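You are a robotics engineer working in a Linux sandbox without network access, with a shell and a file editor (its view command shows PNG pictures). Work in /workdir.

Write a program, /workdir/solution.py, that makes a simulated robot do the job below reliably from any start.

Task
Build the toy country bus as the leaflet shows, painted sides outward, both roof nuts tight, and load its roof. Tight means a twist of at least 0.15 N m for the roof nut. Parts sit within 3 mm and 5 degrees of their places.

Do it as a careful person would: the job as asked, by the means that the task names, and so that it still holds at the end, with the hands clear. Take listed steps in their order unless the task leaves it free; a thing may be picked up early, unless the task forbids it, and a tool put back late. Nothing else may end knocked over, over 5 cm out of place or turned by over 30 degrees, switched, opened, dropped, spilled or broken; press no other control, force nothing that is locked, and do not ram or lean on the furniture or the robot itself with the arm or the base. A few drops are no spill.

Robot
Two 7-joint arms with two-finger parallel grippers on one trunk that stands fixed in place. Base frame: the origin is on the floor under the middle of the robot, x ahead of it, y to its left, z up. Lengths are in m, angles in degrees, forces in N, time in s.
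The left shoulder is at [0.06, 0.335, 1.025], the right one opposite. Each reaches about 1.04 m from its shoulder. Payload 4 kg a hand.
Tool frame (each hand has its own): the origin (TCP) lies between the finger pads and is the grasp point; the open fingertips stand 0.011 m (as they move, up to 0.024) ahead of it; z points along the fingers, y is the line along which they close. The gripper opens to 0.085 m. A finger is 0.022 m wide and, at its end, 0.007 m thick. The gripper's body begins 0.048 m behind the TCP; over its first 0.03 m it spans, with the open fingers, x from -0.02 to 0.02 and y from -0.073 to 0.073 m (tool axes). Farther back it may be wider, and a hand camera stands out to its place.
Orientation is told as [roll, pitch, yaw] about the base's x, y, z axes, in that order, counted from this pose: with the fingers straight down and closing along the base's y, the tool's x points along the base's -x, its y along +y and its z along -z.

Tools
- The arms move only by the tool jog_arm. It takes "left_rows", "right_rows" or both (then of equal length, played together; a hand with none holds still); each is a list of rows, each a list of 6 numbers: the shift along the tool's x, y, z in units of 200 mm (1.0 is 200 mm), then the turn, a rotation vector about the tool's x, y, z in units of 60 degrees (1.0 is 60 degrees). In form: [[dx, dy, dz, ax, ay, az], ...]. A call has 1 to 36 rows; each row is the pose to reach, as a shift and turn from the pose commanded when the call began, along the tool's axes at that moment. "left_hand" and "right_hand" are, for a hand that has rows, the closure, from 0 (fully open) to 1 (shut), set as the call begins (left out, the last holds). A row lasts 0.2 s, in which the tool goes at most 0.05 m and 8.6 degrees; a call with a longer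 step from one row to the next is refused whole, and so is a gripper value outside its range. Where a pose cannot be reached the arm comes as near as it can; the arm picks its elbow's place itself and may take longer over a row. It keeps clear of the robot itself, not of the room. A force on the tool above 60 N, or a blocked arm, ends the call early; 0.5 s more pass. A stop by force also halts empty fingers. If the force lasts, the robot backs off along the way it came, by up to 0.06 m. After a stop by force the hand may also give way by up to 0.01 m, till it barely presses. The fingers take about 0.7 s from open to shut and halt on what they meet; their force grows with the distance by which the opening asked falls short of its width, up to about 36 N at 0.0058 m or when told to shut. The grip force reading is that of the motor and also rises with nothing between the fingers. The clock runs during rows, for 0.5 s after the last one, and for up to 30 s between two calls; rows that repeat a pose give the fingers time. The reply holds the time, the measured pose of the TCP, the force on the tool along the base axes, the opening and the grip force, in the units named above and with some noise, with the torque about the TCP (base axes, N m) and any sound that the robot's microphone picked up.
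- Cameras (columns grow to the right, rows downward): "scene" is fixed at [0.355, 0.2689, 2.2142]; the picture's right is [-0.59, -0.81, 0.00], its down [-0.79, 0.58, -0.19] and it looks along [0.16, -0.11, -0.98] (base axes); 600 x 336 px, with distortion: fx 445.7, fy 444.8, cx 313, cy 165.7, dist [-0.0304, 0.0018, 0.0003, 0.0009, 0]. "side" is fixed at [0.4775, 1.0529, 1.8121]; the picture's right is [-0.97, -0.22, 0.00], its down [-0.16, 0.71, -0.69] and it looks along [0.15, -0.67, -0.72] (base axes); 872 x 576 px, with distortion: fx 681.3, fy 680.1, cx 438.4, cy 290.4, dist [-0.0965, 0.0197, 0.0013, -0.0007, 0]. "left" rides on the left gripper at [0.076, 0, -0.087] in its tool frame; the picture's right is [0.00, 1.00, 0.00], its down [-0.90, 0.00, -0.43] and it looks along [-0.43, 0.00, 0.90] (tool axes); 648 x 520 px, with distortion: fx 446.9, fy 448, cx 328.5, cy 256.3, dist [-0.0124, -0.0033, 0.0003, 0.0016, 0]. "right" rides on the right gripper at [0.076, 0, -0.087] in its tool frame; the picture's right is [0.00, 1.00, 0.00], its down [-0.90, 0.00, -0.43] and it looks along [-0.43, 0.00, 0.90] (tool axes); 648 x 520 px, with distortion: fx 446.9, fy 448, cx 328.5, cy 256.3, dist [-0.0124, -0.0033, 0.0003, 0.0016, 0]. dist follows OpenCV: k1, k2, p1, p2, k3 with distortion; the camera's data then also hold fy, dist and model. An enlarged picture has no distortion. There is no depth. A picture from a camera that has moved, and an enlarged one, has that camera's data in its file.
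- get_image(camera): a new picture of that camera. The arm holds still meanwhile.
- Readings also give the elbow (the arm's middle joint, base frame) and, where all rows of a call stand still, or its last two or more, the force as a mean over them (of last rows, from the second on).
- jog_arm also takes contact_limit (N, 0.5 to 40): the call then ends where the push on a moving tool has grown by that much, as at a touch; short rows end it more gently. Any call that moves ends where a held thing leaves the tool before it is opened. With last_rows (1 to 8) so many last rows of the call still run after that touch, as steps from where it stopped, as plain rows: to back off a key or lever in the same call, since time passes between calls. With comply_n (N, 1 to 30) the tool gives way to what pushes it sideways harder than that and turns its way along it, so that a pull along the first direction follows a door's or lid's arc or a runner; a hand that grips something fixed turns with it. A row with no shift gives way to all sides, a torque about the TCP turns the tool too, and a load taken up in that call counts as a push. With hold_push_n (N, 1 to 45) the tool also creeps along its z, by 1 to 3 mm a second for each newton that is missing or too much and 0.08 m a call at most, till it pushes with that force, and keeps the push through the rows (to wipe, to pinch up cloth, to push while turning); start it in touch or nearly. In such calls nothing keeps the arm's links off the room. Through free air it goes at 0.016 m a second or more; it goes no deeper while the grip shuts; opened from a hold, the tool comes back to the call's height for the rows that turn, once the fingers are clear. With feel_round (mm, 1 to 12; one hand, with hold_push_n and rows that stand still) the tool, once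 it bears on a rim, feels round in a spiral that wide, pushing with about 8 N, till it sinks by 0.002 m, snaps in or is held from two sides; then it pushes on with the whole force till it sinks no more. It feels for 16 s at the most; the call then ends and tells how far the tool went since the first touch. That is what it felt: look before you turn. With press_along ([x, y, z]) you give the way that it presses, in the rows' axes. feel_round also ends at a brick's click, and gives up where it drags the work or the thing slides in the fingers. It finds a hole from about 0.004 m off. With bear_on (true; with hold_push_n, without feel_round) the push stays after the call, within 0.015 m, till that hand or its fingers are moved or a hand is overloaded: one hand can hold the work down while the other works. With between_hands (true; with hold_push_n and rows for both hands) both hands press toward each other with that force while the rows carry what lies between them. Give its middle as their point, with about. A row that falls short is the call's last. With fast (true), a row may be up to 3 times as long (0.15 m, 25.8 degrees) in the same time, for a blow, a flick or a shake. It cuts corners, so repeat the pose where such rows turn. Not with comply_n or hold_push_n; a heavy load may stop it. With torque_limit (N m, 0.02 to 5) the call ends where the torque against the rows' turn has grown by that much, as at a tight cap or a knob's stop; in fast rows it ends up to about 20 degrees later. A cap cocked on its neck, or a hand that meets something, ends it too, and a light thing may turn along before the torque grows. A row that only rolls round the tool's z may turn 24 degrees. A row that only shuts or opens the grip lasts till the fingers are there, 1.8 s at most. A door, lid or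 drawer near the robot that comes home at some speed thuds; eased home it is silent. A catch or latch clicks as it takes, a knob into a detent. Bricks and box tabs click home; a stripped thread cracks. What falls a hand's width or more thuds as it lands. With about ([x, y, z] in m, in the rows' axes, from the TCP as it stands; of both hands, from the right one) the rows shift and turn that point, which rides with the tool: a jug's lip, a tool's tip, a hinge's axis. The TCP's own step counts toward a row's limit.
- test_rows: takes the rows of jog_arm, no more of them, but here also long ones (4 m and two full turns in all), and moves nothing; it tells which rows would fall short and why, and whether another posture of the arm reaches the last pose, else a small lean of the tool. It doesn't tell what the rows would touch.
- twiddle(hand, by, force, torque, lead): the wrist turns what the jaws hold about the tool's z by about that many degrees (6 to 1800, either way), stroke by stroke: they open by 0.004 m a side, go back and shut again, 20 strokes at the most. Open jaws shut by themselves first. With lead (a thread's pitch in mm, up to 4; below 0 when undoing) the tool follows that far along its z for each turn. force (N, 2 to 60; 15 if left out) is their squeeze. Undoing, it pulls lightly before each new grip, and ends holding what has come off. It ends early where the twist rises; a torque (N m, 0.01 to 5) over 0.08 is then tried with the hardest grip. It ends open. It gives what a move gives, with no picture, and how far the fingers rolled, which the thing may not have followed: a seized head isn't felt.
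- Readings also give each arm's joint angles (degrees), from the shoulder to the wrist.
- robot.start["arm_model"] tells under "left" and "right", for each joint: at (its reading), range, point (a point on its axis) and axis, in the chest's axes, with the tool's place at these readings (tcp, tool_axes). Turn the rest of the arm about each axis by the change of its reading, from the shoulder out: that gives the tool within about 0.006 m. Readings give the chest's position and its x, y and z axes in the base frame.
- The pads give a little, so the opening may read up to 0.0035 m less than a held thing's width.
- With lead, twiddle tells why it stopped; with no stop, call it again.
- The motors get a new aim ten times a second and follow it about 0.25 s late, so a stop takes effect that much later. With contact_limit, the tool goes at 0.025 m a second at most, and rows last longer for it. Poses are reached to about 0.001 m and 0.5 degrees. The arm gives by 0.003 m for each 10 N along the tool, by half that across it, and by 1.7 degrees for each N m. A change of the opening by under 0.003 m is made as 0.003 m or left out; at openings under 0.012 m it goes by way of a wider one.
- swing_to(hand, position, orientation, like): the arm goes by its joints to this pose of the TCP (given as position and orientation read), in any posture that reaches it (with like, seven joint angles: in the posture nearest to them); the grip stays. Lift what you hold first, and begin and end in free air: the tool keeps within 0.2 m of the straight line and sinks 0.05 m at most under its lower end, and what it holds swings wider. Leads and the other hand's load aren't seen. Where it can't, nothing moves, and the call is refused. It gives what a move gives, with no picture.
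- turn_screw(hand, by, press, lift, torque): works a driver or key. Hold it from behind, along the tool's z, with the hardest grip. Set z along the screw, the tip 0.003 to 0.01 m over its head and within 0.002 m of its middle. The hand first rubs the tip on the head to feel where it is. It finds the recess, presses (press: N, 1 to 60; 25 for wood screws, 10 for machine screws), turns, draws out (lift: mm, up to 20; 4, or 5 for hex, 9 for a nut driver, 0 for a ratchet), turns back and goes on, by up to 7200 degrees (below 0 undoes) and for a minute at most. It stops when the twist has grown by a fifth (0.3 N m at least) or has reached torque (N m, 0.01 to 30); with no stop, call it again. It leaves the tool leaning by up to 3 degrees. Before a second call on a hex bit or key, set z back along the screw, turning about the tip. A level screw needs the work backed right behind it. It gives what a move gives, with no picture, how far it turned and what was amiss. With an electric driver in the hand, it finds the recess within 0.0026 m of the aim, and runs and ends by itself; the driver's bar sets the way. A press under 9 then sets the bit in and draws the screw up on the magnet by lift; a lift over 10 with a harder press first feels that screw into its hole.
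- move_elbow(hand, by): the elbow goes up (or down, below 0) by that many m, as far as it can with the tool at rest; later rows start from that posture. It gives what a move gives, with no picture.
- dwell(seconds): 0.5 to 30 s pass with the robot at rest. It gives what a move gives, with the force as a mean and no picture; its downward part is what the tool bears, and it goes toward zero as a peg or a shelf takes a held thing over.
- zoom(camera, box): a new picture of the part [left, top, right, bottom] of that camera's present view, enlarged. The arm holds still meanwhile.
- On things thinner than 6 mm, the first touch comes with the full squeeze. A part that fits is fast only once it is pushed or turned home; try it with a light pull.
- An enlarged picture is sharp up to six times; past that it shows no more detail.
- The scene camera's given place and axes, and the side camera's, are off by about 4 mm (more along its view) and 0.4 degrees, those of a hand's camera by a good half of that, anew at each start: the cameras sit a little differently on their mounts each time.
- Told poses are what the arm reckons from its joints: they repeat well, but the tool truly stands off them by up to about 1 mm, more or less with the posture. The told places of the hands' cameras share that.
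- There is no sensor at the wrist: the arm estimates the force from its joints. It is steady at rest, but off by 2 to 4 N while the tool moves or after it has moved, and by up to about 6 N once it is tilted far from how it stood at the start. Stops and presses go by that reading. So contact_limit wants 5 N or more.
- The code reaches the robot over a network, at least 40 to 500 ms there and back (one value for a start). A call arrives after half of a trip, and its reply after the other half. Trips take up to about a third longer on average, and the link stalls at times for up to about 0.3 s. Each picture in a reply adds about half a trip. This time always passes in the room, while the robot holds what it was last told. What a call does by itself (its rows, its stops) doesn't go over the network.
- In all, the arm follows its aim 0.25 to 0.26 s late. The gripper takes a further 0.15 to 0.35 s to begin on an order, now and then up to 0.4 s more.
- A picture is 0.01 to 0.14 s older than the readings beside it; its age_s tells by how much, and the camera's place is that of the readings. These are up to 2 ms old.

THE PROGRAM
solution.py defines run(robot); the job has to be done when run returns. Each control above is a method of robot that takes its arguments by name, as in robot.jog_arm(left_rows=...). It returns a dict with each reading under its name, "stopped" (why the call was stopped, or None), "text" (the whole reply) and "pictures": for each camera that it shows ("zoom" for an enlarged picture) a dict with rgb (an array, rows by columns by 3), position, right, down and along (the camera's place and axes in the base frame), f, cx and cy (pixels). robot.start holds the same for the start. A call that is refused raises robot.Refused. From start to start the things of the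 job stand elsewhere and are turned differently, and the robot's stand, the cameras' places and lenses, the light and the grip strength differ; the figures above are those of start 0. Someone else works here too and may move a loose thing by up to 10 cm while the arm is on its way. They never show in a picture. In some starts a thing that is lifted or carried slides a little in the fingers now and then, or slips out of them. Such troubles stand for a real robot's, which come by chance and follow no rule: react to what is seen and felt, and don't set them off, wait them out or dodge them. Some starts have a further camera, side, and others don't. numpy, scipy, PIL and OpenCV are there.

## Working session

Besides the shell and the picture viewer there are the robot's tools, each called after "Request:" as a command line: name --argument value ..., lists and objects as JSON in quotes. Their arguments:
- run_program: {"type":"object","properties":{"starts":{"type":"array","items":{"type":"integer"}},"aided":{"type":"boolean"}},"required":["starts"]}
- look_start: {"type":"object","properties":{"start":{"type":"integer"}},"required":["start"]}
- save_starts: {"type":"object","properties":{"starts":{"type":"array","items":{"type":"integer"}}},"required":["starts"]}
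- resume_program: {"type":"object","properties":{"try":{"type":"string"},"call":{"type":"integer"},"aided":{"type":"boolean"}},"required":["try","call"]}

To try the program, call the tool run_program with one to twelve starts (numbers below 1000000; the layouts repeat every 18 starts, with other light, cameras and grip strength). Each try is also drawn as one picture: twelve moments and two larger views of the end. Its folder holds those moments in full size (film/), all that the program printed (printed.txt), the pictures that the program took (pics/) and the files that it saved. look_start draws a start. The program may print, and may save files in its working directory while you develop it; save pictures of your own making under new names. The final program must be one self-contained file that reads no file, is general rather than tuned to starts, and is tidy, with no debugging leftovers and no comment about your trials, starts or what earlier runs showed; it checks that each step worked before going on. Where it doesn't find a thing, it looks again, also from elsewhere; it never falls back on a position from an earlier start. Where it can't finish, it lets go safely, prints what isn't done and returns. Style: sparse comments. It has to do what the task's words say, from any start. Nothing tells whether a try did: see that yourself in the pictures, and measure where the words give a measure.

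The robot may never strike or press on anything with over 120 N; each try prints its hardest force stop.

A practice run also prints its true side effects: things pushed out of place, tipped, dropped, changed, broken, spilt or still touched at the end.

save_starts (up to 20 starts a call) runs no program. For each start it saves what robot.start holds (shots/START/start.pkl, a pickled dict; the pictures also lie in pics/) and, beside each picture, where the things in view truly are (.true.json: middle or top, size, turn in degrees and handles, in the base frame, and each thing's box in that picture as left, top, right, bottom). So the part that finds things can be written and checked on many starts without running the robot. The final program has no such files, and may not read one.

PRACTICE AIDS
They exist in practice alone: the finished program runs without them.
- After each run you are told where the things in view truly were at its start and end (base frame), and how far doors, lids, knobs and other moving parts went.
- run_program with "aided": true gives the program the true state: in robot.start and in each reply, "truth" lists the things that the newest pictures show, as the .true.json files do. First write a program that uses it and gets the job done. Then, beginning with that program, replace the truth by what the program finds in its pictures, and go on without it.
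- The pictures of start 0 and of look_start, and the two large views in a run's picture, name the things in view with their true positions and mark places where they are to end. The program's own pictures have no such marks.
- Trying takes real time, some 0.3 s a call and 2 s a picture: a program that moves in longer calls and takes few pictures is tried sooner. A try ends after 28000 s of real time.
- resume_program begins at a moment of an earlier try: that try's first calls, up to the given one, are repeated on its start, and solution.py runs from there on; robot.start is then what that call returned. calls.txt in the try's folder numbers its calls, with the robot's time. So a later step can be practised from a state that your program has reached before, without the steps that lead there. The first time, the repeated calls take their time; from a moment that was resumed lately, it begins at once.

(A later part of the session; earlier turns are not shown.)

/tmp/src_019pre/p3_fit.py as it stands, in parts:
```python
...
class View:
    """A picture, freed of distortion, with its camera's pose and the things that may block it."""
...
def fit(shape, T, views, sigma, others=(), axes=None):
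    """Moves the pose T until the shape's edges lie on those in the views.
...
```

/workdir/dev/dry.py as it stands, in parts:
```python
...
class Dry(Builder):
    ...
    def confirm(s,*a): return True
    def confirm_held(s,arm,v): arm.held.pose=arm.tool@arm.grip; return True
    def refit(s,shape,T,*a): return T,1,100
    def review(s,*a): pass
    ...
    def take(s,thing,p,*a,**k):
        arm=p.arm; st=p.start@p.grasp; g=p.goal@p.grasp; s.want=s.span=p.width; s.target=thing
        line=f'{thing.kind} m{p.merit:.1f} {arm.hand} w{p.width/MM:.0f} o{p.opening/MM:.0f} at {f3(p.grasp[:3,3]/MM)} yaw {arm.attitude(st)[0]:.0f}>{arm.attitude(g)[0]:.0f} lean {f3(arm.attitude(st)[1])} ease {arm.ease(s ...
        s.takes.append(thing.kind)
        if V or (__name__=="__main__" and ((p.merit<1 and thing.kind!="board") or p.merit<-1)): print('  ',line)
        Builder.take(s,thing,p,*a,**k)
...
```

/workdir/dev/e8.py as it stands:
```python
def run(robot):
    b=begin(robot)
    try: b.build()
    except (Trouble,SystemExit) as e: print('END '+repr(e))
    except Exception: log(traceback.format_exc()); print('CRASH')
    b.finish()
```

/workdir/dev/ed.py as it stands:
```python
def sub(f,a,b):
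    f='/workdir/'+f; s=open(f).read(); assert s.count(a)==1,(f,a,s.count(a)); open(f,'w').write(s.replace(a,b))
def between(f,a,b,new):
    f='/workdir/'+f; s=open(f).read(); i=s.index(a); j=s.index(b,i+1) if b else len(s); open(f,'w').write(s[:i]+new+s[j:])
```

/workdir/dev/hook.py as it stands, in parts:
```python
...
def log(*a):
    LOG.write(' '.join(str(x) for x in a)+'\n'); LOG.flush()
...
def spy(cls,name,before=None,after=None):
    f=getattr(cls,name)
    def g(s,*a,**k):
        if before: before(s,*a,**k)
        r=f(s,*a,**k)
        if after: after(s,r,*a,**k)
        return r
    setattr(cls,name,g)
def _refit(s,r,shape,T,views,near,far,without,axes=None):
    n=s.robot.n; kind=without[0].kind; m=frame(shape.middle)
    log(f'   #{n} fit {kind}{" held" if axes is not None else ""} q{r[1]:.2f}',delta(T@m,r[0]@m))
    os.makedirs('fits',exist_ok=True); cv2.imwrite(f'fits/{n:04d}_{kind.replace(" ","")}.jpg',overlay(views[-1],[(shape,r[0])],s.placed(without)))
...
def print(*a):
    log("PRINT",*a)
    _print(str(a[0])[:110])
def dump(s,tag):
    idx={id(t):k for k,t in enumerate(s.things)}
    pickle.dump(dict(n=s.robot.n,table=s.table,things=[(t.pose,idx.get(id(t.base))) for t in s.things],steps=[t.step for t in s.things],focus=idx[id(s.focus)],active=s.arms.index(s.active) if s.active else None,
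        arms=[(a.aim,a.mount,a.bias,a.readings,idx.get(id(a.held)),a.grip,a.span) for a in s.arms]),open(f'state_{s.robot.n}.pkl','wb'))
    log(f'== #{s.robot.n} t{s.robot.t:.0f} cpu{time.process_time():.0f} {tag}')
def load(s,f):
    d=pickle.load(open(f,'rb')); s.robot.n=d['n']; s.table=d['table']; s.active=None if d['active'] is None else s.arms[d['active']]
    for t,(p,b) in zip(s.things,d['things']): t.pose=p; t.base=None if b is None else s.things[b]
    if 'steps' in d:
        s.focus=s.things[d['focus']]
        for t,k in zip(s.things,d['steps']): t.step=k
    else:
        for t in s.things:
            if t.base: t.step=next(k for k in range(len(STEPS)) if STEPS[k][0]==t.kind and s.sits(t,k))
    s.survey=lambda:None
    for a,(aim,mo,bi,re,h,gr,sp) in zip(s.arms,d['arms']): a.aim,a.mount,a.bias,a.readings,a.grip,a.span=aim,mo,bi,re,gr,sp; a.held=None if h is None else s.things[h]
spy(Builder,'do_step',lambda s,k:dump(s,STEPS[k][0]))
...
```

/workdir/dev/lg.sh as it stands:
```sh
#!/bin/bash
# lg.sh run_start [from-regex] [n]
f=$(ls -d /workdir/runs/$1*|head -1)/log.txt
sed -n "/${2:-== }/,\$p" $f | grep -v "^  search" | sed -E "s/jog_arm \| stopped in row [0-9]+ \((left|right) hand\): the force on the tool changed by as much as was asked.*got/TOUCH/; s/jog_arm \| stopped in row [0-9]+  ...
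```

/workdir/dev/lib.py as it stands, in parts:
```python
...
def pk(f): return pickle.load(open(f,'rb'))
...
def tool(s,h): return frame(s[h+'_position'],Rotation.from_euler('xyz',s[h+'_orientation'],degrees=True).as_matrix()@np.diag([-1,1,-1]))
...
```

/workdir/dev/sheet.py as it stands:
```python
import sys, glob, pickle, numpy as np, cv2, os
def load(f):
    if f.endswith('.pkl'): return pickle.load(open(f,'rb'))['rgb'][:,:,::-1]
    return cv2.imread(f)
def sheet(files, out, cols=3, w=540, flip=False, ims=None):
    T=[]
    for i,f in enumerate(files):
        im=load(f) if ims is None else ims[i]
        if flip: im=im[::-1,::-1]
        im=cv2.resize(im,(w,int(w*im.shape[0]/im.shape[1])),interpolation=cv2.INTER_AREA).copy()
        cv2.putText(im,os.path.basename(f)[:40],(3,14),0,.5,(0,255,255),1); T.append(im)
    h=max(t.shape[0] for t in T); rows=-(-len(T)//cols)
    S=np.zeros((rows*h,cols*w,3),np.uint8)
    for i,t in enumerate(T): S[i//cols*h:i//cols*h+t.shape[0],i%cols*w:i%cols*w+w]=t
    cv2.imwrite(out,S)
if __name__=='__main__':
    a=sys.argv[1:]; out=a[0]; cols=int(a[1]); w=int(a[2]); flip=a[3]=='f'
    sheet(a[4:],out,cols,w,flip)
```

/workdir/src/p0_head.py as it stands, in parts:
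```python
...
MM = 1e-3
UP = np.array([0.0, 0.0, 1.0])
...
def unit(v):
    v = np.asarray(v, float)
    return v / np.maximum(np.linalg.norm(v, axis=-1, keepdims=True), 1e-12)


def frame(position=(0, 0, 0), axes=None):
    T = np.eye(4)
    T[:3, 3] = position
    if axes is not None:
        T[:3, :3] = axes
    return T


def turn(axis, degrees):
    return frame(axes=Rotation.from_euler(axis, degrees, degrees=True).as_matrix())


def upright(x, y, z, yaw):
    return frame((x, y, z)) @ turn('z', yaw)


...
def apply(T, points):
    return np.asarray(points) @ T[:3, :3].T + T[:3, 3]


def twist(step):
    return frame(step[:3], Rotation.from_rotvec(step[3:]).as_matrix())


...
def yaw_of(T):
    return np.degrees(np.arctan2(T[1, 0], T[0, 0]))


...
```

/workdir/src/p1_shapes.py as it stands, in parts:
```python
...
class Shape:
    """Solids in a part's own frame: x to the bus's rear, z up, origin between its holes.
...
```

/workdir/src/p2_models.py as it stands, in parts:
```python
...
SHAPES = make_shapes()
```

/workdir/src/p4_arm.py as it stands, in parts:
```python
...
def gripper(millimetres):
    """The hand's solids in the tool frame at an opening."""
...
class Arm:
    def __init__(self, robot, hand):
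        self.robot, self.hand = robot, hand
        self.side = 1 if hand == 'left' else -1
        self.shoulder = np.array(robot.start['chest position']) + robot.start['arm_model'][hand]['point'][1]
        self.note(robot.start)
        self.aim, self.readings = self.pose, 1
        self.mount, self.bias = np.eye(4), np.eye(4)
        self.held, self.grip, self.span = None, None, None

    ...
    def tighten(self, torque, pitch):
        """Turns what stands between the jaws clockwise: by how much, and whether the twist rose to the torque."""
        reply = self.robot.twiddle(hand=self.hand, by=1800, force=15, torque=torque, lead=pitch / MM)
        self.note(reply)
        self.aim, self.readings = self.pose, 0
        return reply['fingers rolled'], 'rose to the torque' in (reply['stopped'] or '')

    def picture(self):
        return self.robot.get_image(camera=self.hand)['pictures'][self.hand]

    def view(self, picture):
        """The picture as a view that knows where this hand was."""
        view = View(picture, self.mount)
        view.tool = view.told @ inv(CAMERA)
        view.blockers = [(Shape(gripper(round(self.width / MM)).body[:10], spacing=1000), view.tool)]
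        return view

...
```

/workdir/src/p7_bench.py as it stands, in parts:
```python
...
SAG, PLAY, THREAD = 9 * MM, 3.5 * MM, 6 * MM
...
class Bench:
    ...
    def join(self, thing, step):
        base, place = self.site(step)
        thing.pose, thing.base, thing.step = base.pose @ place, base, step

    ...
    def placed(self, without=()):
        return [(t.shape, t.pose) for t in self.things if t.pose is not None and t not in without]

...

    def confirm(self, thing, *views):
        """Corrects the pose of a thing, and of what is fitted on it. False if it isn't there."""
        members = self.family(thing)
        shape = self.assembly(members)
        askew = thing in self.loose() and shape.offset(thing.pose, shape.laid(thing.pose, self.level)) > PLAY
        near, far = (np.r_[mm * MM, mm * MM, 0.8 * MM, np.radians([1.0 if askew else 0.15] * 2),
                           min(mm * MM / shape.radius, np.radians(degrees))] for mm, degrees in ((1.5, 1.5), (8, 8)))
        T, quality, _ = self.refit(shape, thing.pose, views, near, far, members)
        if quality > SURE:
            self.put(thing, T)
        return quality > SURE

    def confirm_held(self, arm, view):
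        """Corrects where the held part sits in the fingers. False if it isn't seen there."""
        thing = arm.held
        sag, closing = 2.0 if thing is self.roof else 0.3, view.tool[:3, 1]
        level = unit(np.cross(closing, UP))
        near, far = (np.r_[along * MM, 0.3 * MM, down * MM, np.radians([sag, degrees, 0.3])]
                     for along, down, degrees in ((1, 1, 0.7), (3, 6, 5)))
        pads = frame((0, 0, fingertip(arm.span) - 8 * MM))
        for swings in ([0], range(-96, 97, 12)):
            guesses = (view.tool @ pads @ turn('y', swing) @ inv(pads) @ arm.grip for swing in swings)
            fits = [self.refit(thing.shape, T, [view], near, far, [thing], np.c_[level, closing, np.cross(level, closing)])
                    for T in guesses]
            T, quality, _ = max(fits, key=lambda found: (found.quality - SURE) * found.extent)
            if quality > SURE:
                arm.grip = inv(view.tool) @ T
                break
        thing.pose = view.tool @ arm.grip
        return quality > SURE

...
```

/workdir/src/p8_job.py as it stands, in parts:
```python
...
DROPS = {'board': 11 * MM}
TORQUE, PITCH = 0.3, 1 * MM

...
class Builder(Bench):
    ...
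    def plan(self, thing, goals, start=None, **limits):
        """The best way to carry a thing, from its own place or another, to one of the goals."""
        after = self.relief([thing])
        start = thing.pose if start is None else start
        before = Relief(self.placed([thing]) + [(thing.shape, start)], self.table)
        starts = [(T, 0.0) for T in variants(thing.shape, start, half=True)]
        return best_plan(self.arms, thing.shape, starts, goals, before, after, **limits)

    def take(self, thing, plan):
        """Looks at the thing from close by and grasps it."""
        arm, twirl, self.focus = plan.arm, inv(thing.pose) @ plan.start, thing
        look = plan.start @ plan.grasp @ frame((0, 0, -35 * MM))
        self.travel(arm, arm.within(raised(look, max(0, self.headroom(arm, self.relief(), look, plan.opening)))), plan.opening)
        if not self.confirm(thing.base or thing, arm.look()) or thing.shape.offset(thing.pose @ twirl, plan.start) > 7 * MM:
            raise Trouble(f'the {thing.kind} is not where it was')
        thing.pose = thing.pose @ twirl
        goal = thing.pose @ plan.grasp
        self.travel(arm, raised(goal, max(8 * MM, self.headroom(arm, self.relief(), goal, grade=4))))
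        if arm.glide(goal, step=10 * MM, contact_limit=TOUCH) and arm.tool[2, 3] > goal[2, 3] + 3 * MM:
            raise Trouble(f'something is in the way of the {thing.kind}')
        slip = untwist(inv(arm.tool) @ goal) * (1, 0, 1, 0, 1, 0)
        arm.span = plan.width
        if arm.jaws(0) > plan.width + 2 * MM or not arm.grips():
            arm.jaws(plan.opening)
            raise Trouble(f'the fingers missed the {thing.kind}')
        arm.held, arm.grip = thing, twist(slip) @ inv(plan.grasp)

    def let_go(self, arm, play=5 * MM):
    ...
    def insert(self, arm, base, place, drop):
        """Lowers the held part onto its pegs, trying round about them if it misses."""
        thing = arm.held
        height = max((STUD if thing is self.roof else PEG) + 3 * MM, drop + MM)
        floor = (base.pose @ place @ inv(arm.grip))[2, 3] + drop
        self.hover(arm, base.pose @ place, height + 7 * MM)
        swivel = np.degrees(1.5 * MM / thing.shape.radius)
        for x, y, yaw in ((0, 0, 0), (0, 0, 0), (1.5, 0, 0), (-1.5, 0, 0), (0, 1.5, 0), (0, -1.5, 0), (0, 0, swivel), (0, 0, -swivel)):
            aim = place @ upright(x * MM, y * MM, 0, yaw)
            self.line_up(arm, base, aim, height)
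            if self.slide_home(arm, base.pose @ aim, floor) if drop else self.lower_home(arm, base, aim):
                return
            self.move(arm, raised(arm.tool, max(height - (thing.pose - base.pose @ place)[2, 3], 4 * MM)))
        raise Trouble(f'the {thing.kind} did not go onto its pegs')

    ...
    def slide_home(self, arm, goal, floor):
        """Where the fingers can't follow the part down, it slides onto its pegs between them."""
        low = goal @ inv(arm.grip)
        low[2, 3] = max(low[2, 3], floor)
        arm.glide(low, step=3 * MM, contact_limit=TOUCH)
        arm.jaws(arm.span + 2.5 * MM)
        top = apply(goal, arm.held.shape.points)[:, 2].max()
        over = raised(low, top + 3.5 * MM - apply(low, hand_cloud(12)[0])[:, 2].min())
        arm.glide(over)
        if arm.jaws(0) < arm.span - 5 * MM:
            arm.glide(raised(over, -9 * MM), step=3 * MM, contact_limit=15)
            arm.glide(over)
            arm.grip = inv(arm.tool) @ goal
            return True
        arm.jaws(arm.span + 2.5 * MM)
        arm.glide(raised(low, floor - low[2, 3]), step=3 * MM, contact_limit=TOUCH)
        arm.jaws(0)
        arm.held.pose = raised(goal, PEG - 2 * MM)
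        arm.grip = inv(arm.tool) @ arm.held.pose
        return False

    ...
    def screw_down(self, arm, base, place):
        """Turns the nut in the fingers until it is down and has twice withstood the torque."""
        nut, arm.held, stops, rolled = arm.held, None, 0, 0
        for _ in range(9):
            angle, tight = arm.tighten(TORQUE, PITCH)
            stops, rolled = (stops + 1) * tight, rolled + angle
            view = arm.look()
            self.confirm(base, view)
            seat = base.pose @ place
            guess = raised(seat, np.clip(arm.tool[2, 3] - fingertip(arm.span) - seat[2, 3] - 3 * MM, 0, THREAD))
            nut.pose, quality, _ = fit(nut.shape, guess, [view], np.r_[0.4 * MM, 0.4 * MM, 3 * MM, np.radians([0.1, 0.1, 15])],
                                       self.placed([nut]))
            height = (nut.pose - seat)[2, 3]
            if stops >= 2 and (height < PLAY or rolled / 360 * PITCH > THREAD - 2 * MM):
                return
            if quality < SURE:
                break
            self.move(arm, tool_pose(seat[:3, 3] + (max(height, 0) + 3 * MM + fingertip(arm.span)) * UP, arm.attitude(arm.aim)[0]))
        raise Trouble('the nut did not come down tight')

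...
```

```bash
cd /workdir/dev; export OMP_NUM_THREADS=1 OPENBLAS_NUM_THREADS=1; python3 - <<'E'
from ed import *
sub('src/p8_job.py',"TORQUE, PITCH = 0.3, 1 * MM","TORQUE, PROOF, PITCH = 0.3, 0.23, 1 * MM")
sub('src/p8_job.py','''"""Turns the nut in the fingers until it is down and has twice withstood the torque."""''','''"""Turns the nut in the fingers until it is down and has twice withstood the twist.

        A weak grip slips on the tight nut at the full torque, so the proof is made with less."""''')
sub('src/p8_job.py',"arm.tighten(TORQUE, PITCH)","arm.tighten(PROOF if stops or rolled / 360 * PITCH > THREAD else TORQUE, PITCH)")
sub('src/p4_arm.py',"self.held, self.grip, self.span = None, None, None","self.held, self.span = None, None\n        self.grip = self.first_grip = None")
sub('src/p8_job.py',"        arm.held, arm.grip = thing, twist(slip) @ inv(plan.grasp)\n","        arm.held = thing\n        arm.grip = arm.first_grip = twist(slip) @ inv(plan.grasp)\n")
sub('src/p8_job.py',"        arm.grip = inv(arm.tool) @ arm.held.pose\n","        arm.grip = arm.first_grip = inv(arm.tool) @ arm.held.pose\n")
between('src/p7_bench.py',"    def refit(","    def confirm(self",'''    def refit(self, shape, T, views, near, far, without, axes=None, latest=None):
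        """A fit with the usual doubt, or where that is clearly better a wide one from the latest pose."""
        others = self.placed(without)
        close = fit(shape, T, views, near, others, axes)
        wide = fit(shape, T if latest is None else latest, views, far, others, axes)
        gain = wide.extent * (wide.quality - 0.6) - close.extent * (close.quality - 0.6)
        if wide.quality > close.quality + 0.05 and gain > 0.06 * close.extent + 5:
            return fit(shape, wide.pose, views, near, others, axes)
        return close

''')
sub('src/p7_bench.py',"""            fits = [self.refit(thing.shape, T, [view], near, far, [thing], np.c_[level, closing, np.cross(level, closing)])
                    for T in guesses]
""","""            fits = [self.refit(thing.shape, view.tool @ arm.first_grip, [view], near, far, [thing], axes, T) for T in guesses]
""")
sub('src/p7_bench.py',"        level = unit(np.cross(closing, UP))\n","        level = unit(np.cross(closing, UP))\n        axes = np.c_[level, closing, np.cross(level, closing)]\n")
sub('src/p8_job.py',"""        swivel = np.degrees(1.5 * MM / thing.shape.radius)
        for x, y, yaw in ((0, 0, 0), (0, 0, 0), (1.5, 0, 0), (-1.5, 0, 0), (0, 1.5, 0), (0, -1.5, 0), (0, 0, swivel), (0, 0, -swivel)):
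            aim = place @ upright(x * MM, y * MM, 0, yaw)
""","""        closing = yaw_of(inv(arm.grip) @ turn('z', 90))
        for along, across, swivel in SEARCH:
            shift = apply(turn('z', closing), (across * MM, along * MM, 0))
            aim = place @ upright(*shift, np.degrees(swivel * MM / thing.shape.radius))
""")
sub('src/p8_job.py',"TORQUE, PROOF","""SEARCH = [(0, 0, 0), (0, 0, 0), (1.5, 0, 0), (-1.5, 0, 0), (0, 1.5, 0), (0, -1.5, 0),
          (3, 0, 0), (-3, 0, 0), (0, 0, 1.5), (0, 0, -1.5)]
TORQUE, PROOF""")
sub('dev/hook.py',"def _refit(s,r,shape,T,views,near,far,without,axes=None):","def _refit(s,r,shape,T,views,near,far,without,axes=None,latest=None):")
sub('dev/hook.py',"""    for a,(aim,mo,bi,re,h,gr,sp) in zip(s.arms,d['arms']): a.aim""","""    for a,(aim,mo,bi,re,h,gr,sp) in zip(s.arms,d['arms']): a.first_grip=gr; a.aim""")
open('/workdir/dev/hook.py','a').write('''def _held(s,arm,view,tag='held'):
    os.makedirs('held',exist_ok=True)
    pickle.dump(dict(png=cv2.imencode('.png',view.rgb)[1],K=view.K,pose=view.pose,tool=view.tool,width=arm.width,span=arm.span,kind=arm.held.kind,first=arm.first_grip,grip=arm.grip,table=s.table,
        others=[(t.kind,t.pose) for t in s.things if t is not arm.held and t.pose is not None]),open(f'held/{s.robot.n:04d}_{tag}.pkl','wb'))
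spy(Bench,'confirm_held',_held)
if os.path.exists('/workdir/dev/REF'): spy(Builder,'take',after=lambda s,r,t,p:t.base or _held(s,p.arm,p.arm.view(p.arm.picture()),'ref'))
''')
E
touch REF; python3 dry.py 3; cd ..; dev/build.sh dev/hook.py dev/e8.py
```

```text
layout 3 22
   takes 26 24s ['bonnet', 'board', 'orange seat', 'sack', 'nut']
1959 solution.py
```

Request:
run_program --starts '[126,127,130,133,136,139]'

```text
start 126: the program ran to its end; ended at 1459 s after 719 calls; force stops 0; side effects: none; picture: runs/021_start126/film.png
truly, at the start (base frame, m): bus chassis middle [0.777, 0.073, 0.769], turned -92.0 degrees; radiator grille middle [0.589, 0.514, 0.761], turned -86.0 degrees; bus bonnet middle [0.646, 0.225, 0.76], turned -118.0 degrees; windscreen frame middle [0.598, 0.46, 0.792], turned -77.0 degrees; bus tailboard middle [0.593, 0.385, 0.792], turned -94.0 degrees; green bus seat middle [0.627, -0.077, 0.765], turned -86.0 degrees; orange bus seat middle [0.586, -0.228, 0.765], turned -84.0 degrees; purple bus seat middle [0.614, -0.153, 0.765], turned -116.0 degrees; teal bus seat middle [0.581, -0.297, 0.765], turned -73.0 degrees; bus side board middle [0.578, 0.141, 0.751], turned -91.0 degrees; bus side board middle [0.614, 0.07, 0.751], turned -89.0 degrees; bus roof middle [0.772, 0.416, 0.751], turned -99.0 degrees; roof crest middle [0.586, 0.32, 0.751], turned -56.0 degrees; bus ladder middle [0.569, -0.371, 0.792], turned -86.0 degrees; toy coffee sack middle [0.696, -0.144, 0.755], turned -81.0 degrees; toy orange load middle [0.671, -0.236, 0.754], turned -100.0 degrees
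truly, at the end (base frame, m): bus chassis middle [0.621, -0.026, 0.769], turned -90.0 degrees; radiator grille middle [0.62, 0.138, 0.811], turned -90.0 degrees; bus bonnet middle [0.62, 0.096, 0.81], turned -91.0 degrees; windscreen frame middle [0.62, 0.057, 0.842], turned -90.0 degrees; bus tailboard middle [0.622, -0.148, 0.842], turned -90.0 degrees; green bus seat middle [0.621, 0.02, 0.815], turned -89.0 degrees; orange bus seat middle [0.621, -0.023, 0.815], turned -90.0 degrees; purple bus seat middle [0.622, -0.064, 0.815], turned -90.0 degrees; teal bus seat middle [0.622, -0.106, 0.815], turned -90.0 degrees; bus side board middle [0.576, -0.045, 0.801], turned -90.0 degrees; bus side board middle [0.666, -0.045, 0.801], turned 90.0 degrees; bus roof middle [0.621, -0.038, 0.889], turned -89.0 degrees; roof crest middle [0.619, 0.084, 0.898], turned -89.0 degrees; bus ladder middle [0.649, -0.181, 0.842], turned -90.0 degrees; toy coffee sack middle [0.599, 0.007, 0.902], turned -89.0 degrees; toy orange load middle [0.642, 0.008, 0.901], turned -89.0 degrees
Trouble: the right arm was stopped: stopped in row 4 (right hand): the held thing left the tool; the commanded
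The bus is built and loaded.

start 127: the program ran to its end; ended at 1394 s after 647 calls; force stops 0; side effects: none; picture: runs/021_start127/film.png
truly, at the start (base frame, m): bus chassis middle [0.745, 0.065, 0.769], turned -92.0 degrees; radiator grille middle [0.592, 0.551, 0.761], turned -104.0 degrees; bus bonnet middle [0.609, 0.206, 0.76], turned -92.0 degrees; windscreen frame middle [0.616, 0.449, 0.792], turned -79.0 degrees; bus tailboard middle [0.596, 0.391, 0.792], turned -105.0 degrees; green bus seat middle [0.581, -0.085, 0.765], turned -83.0 degrees; orange bus seat middle [0.613, -0.239, 0.765], turned -90.0 degrees; purple bus seat middle [0.61, -0.174, 0.765], turned -104.0 degrees; teal bus seat middle [0.59, -0.292, 0.765], turned -110.0 degrees; bus side board middle [0.555, 0.042, 0.751], turned -92.0 degrees; bus side board middle [0.626, 0.041, 0.751], turned -90.0 degrees; bus roof middle [0.78, 0.429, 0.751], turned -72.0 degrees; roof crest middle [0.623, 0.285, 0.751], turned -74.0 degrees; bus ladder middle [0.593, -0.379, 0.792], turned -63.0 degrees; toy coffee sack middle [0.701, -0.17, 0.755], turned -80.0 degrees; toy orange load middle [0.689, -0.237, 0.754], turned -105.0 degrees
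truly, at the end (base frame, m): bus chassis middle [0.62, -0.027, 0.769], turned -89.0 degrees; radiator grille middle [0.618, 0.137, 0.811], turned -89.0 degrees; bus bonnet middle [0.618, 0.095, 0.81], turned -89.0 degrees; windscreen frame middle [0.618, 0.055, 0.842], turned -90.0 degrees; bus tailboard middle [0.621, -0.149, 0.842], turned -90.0 degrees; green bus seat middle [0.619, 0.018, 0.815], turned -89.0 degrees; orange bus seat middle [0.619, -0.024, 0.815], turned -89.0 degrees; purple bus seat middle [0.62, -0.065, 0.815], turned -90.0 degrees; teal bus seat middle [0.621, -0.107, 0.815], turned -90.0 degrees; bus side board middle [0.575, -0.046, 0.801], turned -89.0 degrees; bus side board middle [0.665, -0.046, 0.801], turned 90.0 degrees; bus roof middle [0.62, -0.039, 0.889], turned -89.0 degrees; roof crest middle [0.617, 0.083, 0.898], turned -89.0 degrees; bus ladder middle [0.648, -0.182, 0.842], turned -89.0 degrees; toy coffee sack middle [0.597, 0.007, 0.902], turned -89.0 degrees; toy orange load middle [0.641, 0.007, 0.901], turned -89.0 degrees
Trouble: the sack is not where it was.
The bus is built and loaded.

start 130: the program ran to its end; ended at 1319 s after 710 calls; force stops 0; side effects: none; picture: runs/021_start130/film.png
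truly, at the start (base frame, m): bus chassis middle [0.731, 0.081, 0.769], turned -88.0 degrees; radiator grille middle [0.643, 0.557, 0.761], turned -103.0 degrees; bus bonnet middle [0.595, 0.199, 0.76], turned -92.0 degrees; windscreen frame middle [0.594, 0.445, 0.792], turned -107.0 degrees; bus tailboard middle [0.602, 0.391, 0.792], turned -85.0 degrees; green bus seat middle [0.581, -0.082, 0.765], turned -67.0 degrees; orange bus seat middle [0.614, -0.218, 0.765], turned -110.0 degrees; purple bus seat middle [0.582, -0.137, 0.765], turned -89.0 degrees; teal bus seat middle [0.576, -0.296, 0.765], turned -97.0 degrees; bus side board middle [0.575, 0.06, 0.751], turned -90.0 degrees; bus side board middle [0.613, 0.06, 0.751], turned -84.0 degrees; bus roof middle [0.809, 0.429, 0.751], turned -103.0 degrees; roof crest middle [0.599, 0.261, 0.751], turned -93.0 degrees; bus ladder middle [0.587, -0.358, 0.792], turned -124.0 degrees; toy coffee sack middle [0.68, -0.135, 0.755], turned -99.0 degrees; toy orange load middle [0.715, -0.209, 0.754], turned -95.0 degrees
truly, at the end (base frame, m): bus chassis middle [0.621, -0.024, 0.769], turned -90.0 degrees; radiator grille middle [0.62, 0.14, 0.811], turned -90.0 degrees; bus bonnet middle [0.621, 0.098, 0.81], turned -89.0 degrees; windscreen frame middle [0.62, 0.058, 0.842], turned -90.0 degrees; bus tailboard middle [0.622, -0.146, 0.842], turned -90.0 degrees; green bus seat middle [0.621, 0.022, 0.815], turned -90.0 degrees; orange bus seat middle [0.621, -0.02, 0.815], turned -89.0 degrees; purple bus seat middle [0.621, -0.062, 0.815], turned -91.0 degrees; teal bus seat middle [0.622, -0.104, 0.815], turned -89.0 degrees; bus side board middle [0.666, -0.043, 0.801], turned 90.0 degrees;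 bus side board middle [0.576, -0.043, 0.801], turned -90.0 degrees; bus roof middle [0.621, -0.036, 0.889], turned -89.0 degrees; roof crest middle [0.618, 0.086, 0.898], turned -89.0 degrees; bus ladder middle [0.647, -0.18, 0.842], turned -90.0 degrees; toy coffee sack middle [0.598, 0.009, 0.902], turned -89.0 degrees; toy orange load middle [0.642, 0.01, 0.901], turned -89.0 degrees
The bus is built and loaded.

start 133: the program ran to its end; ended at 1195 s after 622 calls; force stops 0; side effects: none; picture: runs/021_start133/film.png
truly, at the start (base frame, m): bus chassis middle [0.767, 0.062, 0.769], turned -94.0 degrees; radiator grille middle [0.596, 0.548, 0.761], turned -104.0 degrees; bus bonnet middle [0.613, 0.217, 0.76], turned -79.0 degrees; windscreen frame middle [0.601, 0.428, 0.792], turned -80.0 degrees; bus tailboard middle [0.623, 0.345, 0.792], turned -80.0 degrees; green bus seat middle [0.624, -0.087, 0.765], turned -106.0 degrees; orange bus seat middle [0.577, -0.24, 0.765], turned -84.0 degrees; purple bus seat middle [0.587, -0.178, 0.765], turned -65.0 degrees; teal bus seat middle [0.592, -0.288, 0.765], turned -86.0 degrees; bus side board middle [0.582, 0.045, 0.751], turned -87.0 degrees; bus side board middle [0.632, 0.054, 0.751], turned -99.0 degrees; bus roof middle [0.768, 0.412, 0.751], turned -100.0 degrees; roof crest middle [0.604, 0.294, 0.751], turned -71.0 degrees; bus ladder middle [0.6, -0.356, 0.792], turned -104.0 degrees; toy coffee sack middle [0.681, -0.158, 0.755], turned -88.0 degrees; toy orange load middle [0.692, -0.235, 0.754], turned -98.0 degrees
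truly, at the end (base frame, m): bus chassis middle [0.618, -0.025, 0.769], turned -89.0 degrees; radiator grille middle [0.616, 0.139, 0.811], turned -89.0 degrees; bus bonnet middle [0.617, 0.098, 0.81], turned -89.0 degrees; windscreen frame middle [0.617, 0.058, 0.842], turned -90.0 degrees; bus tailboard middle [0.621, -0.146, 0.842], turned -90.0 degrees; green bus seat middle [0.618, 0.021, 0.815], turned -89.0 degrees; orange bus seat middle [0.618, -0.021, 0.815], turned -89.0 degrees; purple bus seat middle [0.619, -0.063, 0.815], turned -89.0 degrees; teal bus seat middle [0.62, -0.105, 0.815], turned -89.0 degrees; bus side board middle [0.574, -0.044, 0.801], turned -89.0 degrees; bus side board middle [0.664, -0.043, 0.801], turned 91.0 degrees; bus roof middle [0.619, -0.036, 0.889], turned -88.0 degrees; roof crest middle [0.616, 0.085, 0.898], turned -89.0 degrees; bus ladder middle [0.647, -0.179, 0.842], turned -89.0 degrees; toy coffee sack middle [0.596, 0.009, 0.902], turned -89.0 degrees; toy orange load middle [0.639, 0.01, 0.901], turned -88.0 degrees
The bus is built and loaded.

start 136: the program ran to its end; ended at 1300 s after 628 calls; force stops 0; side effects: none; picture: runs/021_start136/film.png
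truly, at the start (base frame, m): bus chassis middle [0.738, 0.086, 0.769], turned -94.0 degrees; radiator grille middle [0.604, 0.54, 0.761], turned -98.0 degrees; bus bonnet middle [0.599, 0.233, 0.76], turned -98.0 degrees; windscreen frame middle [0.609, 0.453, 0.792], turned -81.0 degrees; bus tailboard middle [0.606, 0.387, 0.792], turned -96.0 degrees; green bus seat middle [0.591, -0.095, 0.765], turned -90.0 degrees; orange bus seat middle [0.61, -0.215, 0.765], turned -98.0 degrees; purple bus seat middle [0.619, -0.149, 0.765], turned -94.0 degrees; teal bus seat middle [0.582, -0.271, 0.765], turned -103.0 degrees; bus side board middle [0.566, 0.047, 0.751], turned -92.0 degrees; bus side board middle [0.622, 0.034, 0.751], turned -97.0 degrees; bus roof middle [0.752, 0.413, 0.751], turned -91.0 degrees; roof crest middle [0.615, 0.327, 0.751], turned -113.0 degrees; bus ladder middle [0.655, -0.39, 0.792], turned -117.0 degrees; toy coffee sack middle [0.705, -0.133, 0.755], turned -62.0 degrees; toy orange load middle [0.708, -0.219, 0.754], turned -102.0 degrees
truly, at the end (base frame, m): bus chassis middle [0.62, -0.026, 0.769], turned -90.0 degrees; radiator grille middle [0.62, 0.138, 0.811], turned -90.0 degrees; bus bonnet middle [0.62, 0.096, 0.81], turned -90.0 degrees; windscreen frame middle [0.62, 0.056, 0.842], turned -90.0 degrees; bus tailboard middle [0.621, -0.148, 0.842], turned -91.0 degrees; green bus seat middle [0.621, 0.02, 0.815], turned -90.0 degrees; orange bus seat middle [0.62, -0.023, 0.815], turned -90.0 degrees; purple bus seat middle [0.621, -0.064, 0.815], turned -90.0 degrees; teal bus seat middle [0.621, -0.117, 0.818], turned -90.0 degrees; bus side board middle [0.665, -0.044, 0.801], turned 90.0 degrees; bus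 side board middle [0.575, -0.045, 0.801], turned -90.0 degrees; bus roof middle [0.621, -0.038, 0.889], turned -89.0 degrees; roof crest middle [0.62, 0.083, 0.898], turned -90.0 degrees; bus ladder middle [0.647, -0.181, 0.842], turned -90.0 degrees; toy coffee sack middle [0.598, 0.007, 0.902], turned -90.0 degrees; toy orange load middle [0.642, 0.007, 0.901], turned -90.0 degrees
The bus is built and loaded.

start 139: the program ran to its end; ended at 1578 s after 785 calls; force stops 0; side effects: none; picture: runs/021_start139/film.png
truly, at the start (base frame, m): bus chassis middle [0.779, 0.06, 0.769], turned -83.0 degrees; radiator grille middle [0.657, 0.516, 0.761], turned -87.0 degrees; bus bonnet middle [0.609, 0.212, 0.76], turned -91.0 degrees; windscreen frame middle [0.664, 0.454, 0.792], turned -69.0 degrees; bus tailboard middle [0.651, 0.355, 0.792], turned -69.0 degrees; green bus seat middle [0.584, -0.069, 0.765], turned -83.0 degrees; orange bus seat middle [0.612, -0.211, 0.765], turned -108.0 degrees; purple bus seat middle [0.59, -0.14, 0.765], turned -93.0 degrees; teal bus seat middle [0.579, -0.277, 0.765], turned -106.0 degrees; bus side board middle [0.55, 0.064, 0.751], turned -91.0 degrees; bus side board middle [0.668, 0.108, 0.751], turned -90.0 degrees; bus roof middle [0.83, 0.43, 0.751], turned -70.0 degrees; roof crest middle [0.611, 0.285, 0.751], turned -106.0 degrees; bus ladder middle [0.626, -0.339, 0.792], turned -113.0 degrees; toy coffee sack middle [0.655, -0.082, 0.755], turned -90.0 degrees; toy orange load middle [0.695, -0.229, 0.754], turned -82.0 degrees
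truly, at the end (base frame, m): bus chassis middle [0.621, -0.027, 0.769], turned -90.0 degrees; radiator grille middle [0.62, 0.136, 0.811], turned -90.0 degrees; bus bonnet middle [0.62, 0.095, 0.81], turned -90.0 degrees; windscreen frame middle [0.62, 0.055, 0.842], turned -90.0 degrees; bus tailboard middle [0.622, -0.149, 0.842], turned -90.0 degrees; green bus seat middle [0.621, 0.018, 0.815], turned -90.0 degrees; orange bus seat middle [0.62, -0.024, 0.815], turned -90.0 degrees; purple bus seat middle [0.621, -0.065, 0.815], turned -90.0 degrees; teal bus seat middle [0.621, -0.107, 0.815], turned -90.0 degrees; bus side board middle [0.666, -0.046, 0.801], turned 90.0 degrees; bus side board middle [0.576, -0.046, 0.801], turned -90.0 degrees; bus roof middle [0.621, -0.039, 0.889], turned -89.0 degrees; roof crest middle [0.62, 0.082, 0.898], turned -90.0 degrees; bus ladder middle [0.647, -0.182, 0.842], turned 90.0 degrees; toy coffee sack middle [0.599, 0.006, 0.902], turned -90.0 degrees; toy orange load middle [0.643, 0.007, 0.901], turned -89.0 degrees
Trouble: the orange seat is not where it was.
Trouble: the nut did not come down tight.
Trouble: the ladder did not go onto its pegs.
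The bus is built and loaded.
```

```bash
cd /workdir; W=150 dev/lg.sh 021_start136 "== .* teal" 60 | grep -vE "fit chassis" | awk '/== .*board/{exit} {print}' | sed -E 's/fit teal seat//; s/misfit //; s/ \[\[.*//' | tr '\n' ';' ; python3 - <<'E'
import cv2,numpy as np,glob
ims=[]
for f in sorted(glob.glob('runs/021_start136/fits/*teal*.jpg')):
    n=int(f.split('/')[-1][:4]); im=cv2.imread(f); cv2.putText(im,str(n),(5,20),0,0.6,(0,255,255),2); ims.append(cv2.resize(im,(486,390)))
print(len(ims)); ims=ims[-6:]
while len(ims)<6: ims.append(ims[0]*0)
cv2.imwrite('v/s.jpg',np.vstack([np.hstack(ims[:3]),np.hstack(ims[3:])]),[1,88])
E
```

```text
== #208 t326 cpu90 teal seat; #208 t326 take teal seat m1.1 left w74 o85 at (7.5 0.0 41.5) yaw 77>86 lean (-39.0 8.9) ease 26 27 from (582.3 -269.4) to (733.2 6.8); #212  q0.98 (0.7 -0.9 -0.0)(0.0 -0.0 0.1); #216 gripped 74.1 (0.1 0.0 0.5)(0.0 0.1 0.0); #221  held q0.78 (-0.0 0.2 -0.2)(-0.6 0.0 -0.1); line_up (20.1 0.6); #224  held q0.94 (0.2 1.8 -8.5)(-1.6 0.1 -0.2); line_up (3.8 2.1); #226  held q0.94 (0.2 2.2 -10.0)(-1.2 0.1 -0.3); line_up (10.7 1.3); #229  held q0.82 (0.1 1.5 -0.3)(-0.6 0.0 -0.2); lower_home (10.8 0.5); #231  held q0.93 (0.2 1.9 -8.6)(-1.6 0.1 -0.2); line_up (5.6 0.4); #233  held q0.93 (0.1 2.3 -10.5)(-0.9 0.1 -0.3); lower_home (0.2 0.7); #236  q0.71 (-2.7 -2.0 -2.4)(1.2 -2.0 -0.2); check (-1.2 2.5);8
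```

View /workdir/v/s.jpg

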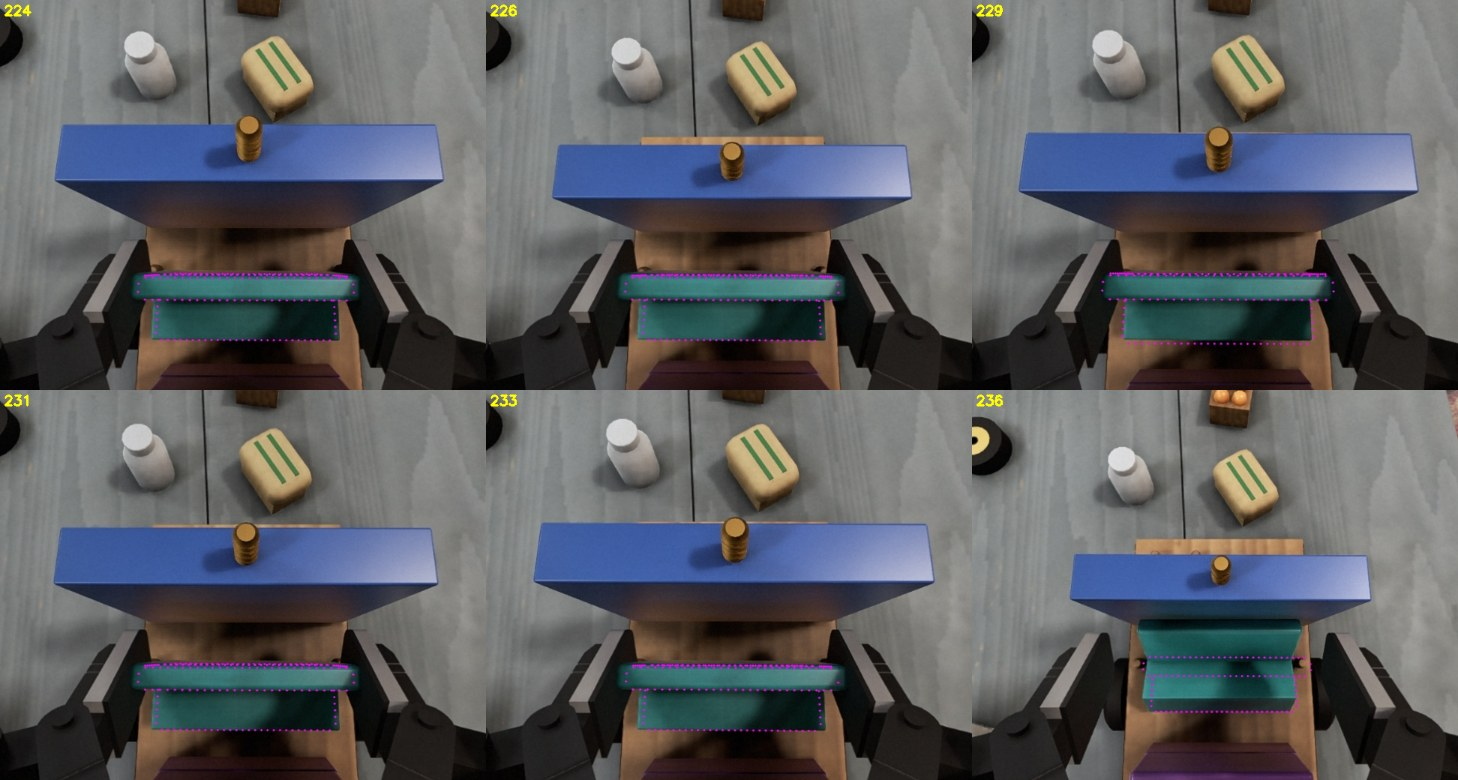

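```bash
cd /workdir/dev; export OMP_NUM_THREADS=1 OPENBLAS_NUM_THREADS=1; cat > h1.py <<'E'
from lib import *
def f3(v): return '('+' '.join('%.1f'%x for x in v)+')'
def getv(d):
    v=View.__new__(View); v.rgb=cv2.imdecode(d['png'],1); v.K=d['K']; v.pose=v.told=d['pose']; v.size=np.array(v.rgb.shape[1::-1]); v.tone=np.log(v.rgb.astype(np.float32)+40); v.tool=d['tool']
    v.blockers=[(Shape(gripper(round(d['width']/MM)).body[:10],spacing=1000),v.tool)]; return v
def cases(runs='021'):
    for f in sorted(sum([glob.glob(f'/workdir/runs/{r}_start*/held/*.pkl') for r in runs.split(',')],[])):
        yield f.split('start')[1].split('/')[0]+':'+os.path.basename(f)[:-4].lstrip('0').replace('_held',''),pk(f)
def setup(d):
    v=getv(d); sh=SHAPES[d['kind']]; sag=2.0 if d['kind']=='roof' else 0.3; c=v.tool[:3,1]; l=unit(np.cross(c,UP)); axes=np.c_[l,c,np.cross(l,c)]
    near,far=(np.r_[a*MM,0.3*MM,dn*MM,np.radians([sag,dg,0.3])] for a,dn,dg in ((1,1,0.7),(3,6,5)))
    return v,sh,v.tool@d['first'],near,far,[(SHAPES[k],T) for k,T in d['others']],axes
def dl(sh,A,B,axes):
    m=frame(sh.middle); A=A@m; B=B@m; t=(B-A)[:3,3]@axes/MM; r=np.degrees(Rotation.from_matrix(B[:3,:3]@A[:3,:3].T).as_rotvec())@axes
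    return np.array([t[0],t[2],r[1]])
if __name__=='__main__':
    n=0; R={}
    for tag,d in cases(sys.argv[1]):
        v,sh,T,near,far,oth,axes=setup(d); c=fit(sh,T,[v],near,oth,axes); w=fit(sh,T,[v],far,oth,axes); n+=1
        gain=w.extent*(w.quality-0.6)-c.extent*(c.quality-0.6); win=w.quality>c.quality+0.05 and gain>0.06*c.extent+5
        R[tag]=(d['kind'],c.quality,w.quality,win,dl(sh,T,c.pose,axes),dl(sh,T,w.pose,axes))
        if win or c.quality<0.72: print(tag,d['kind'],'q%.2f>%.2f'%(c.quality,w.quality),'WIN' if win else '',f3(dl(sh,T,w.pose,axes)))
    print(n); pickle.dump(R,open('/tmp/R.pkl','wb'))
E
time python3 h1.py 021
```

```text
126:95 tailboard q0.79>0.96 WIN (-0.3 -6.0 1.5)
126:473 ladder q0.84>0.93 WIN (0.6 -6.4 -0.4)
126:476 ladder q0.81>0.91 WIN (0.6 -6.5 -0.5)
126:479 ladder q0.82>0.91 WIN (-0.1 -5.1 -0.1)
126:484 ladder q0.81>0.92 WIN (0.6 -6.0 -0.3)
126:487 ladder q0.83>0.91 WIN (0.3 -5.7 -1.0)
126:489 ladder q0.83>0.92 WIN (0.5 -6.3 -0.4)
126:505 ladder q0.83>0.93 WIN (0.9 -6.3 -0.7)
126:512 ladder q0.82>0.92 WIN (0.8 -6.6 -0.2)
126:518 ladder q0.83>0.92 WIN (0.6 -5.9 -0.6)
126:520 ladder q0.83>0.91 WIN (0.3 -6.0 -0.4)
126:524 ladder q0.82>0.92 WIN (0.5 -6.3 -0.0)
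126:526 ladder q0.83>0.92 WIN (0.5 -6.3 -0.0)
126:529 ladder q0.81>0.93 WIN (0.4 -6.1 0.0)
126:531 ladder q0.84>0.93 WIN (0.3 -6.1 -0.0)
126:533 ladder q0.80>0.93 WIN (0.3 -5.9 0.1)
126:536 ladder q0.83>0.91 WIN (0.6 -5.7 -1.3)
126:540 ladder q0.82>0.93 WIN (0.5 -5.6 -1.1)
126:543 ladder q0.81>0.91 WIN (-0.1 -5.2 0.2)
130:253 teal seat q0.67>0.77 WIN (-0.6 -3.6 -0.0)
130:266 teal seat q0.72>0.83  (1.5 -5.0 -4.8)
130:322 board q0.80>0.94 WIN (-0.3 1.8 -7.6)
130:338 board q0.64>0.87 WIN (-1.3 11.0 -2.8)
130:342 board q0.65>0.80 WIN (3.3 8.4 -4.5)
130:346 board q0.69>0.81 WIN (2.8 8.8 -3.8)
130:350 board q0.66>0.82 WIN (0.2 10.6 -4.2)
130:362 board q0.75>0.90 WIN (2.2 9.2 -1.7)
130:365 board q0.73>0.93 WIN (-0.1 9.6 0.0)
130:368 board q0.69>0.91 WIN (-0.2 10.4 -1.6)
130:372 board q0.73>0.90 WIN (0.2 9.6 0.1)
136:226 teal seat q0.81>0.94 WIN (2.0 -8.7 1.5)
136:229 teal seat q0.82>0.92 WIN (1.8 -7.7 1.6)
136:231 teal seat q0.83>0.93 WIN (1.8 -8.0 1.6)
136:233 teal seat q0.79>0.94 WIN (1.8 -7.7 1.6)
139:271_ref teal seat q0.83>0.94 WIN (0.8 -4.5 -0.7)
632
real	0m51.661s
user	0m49.919s
sys	0m1.222s
```

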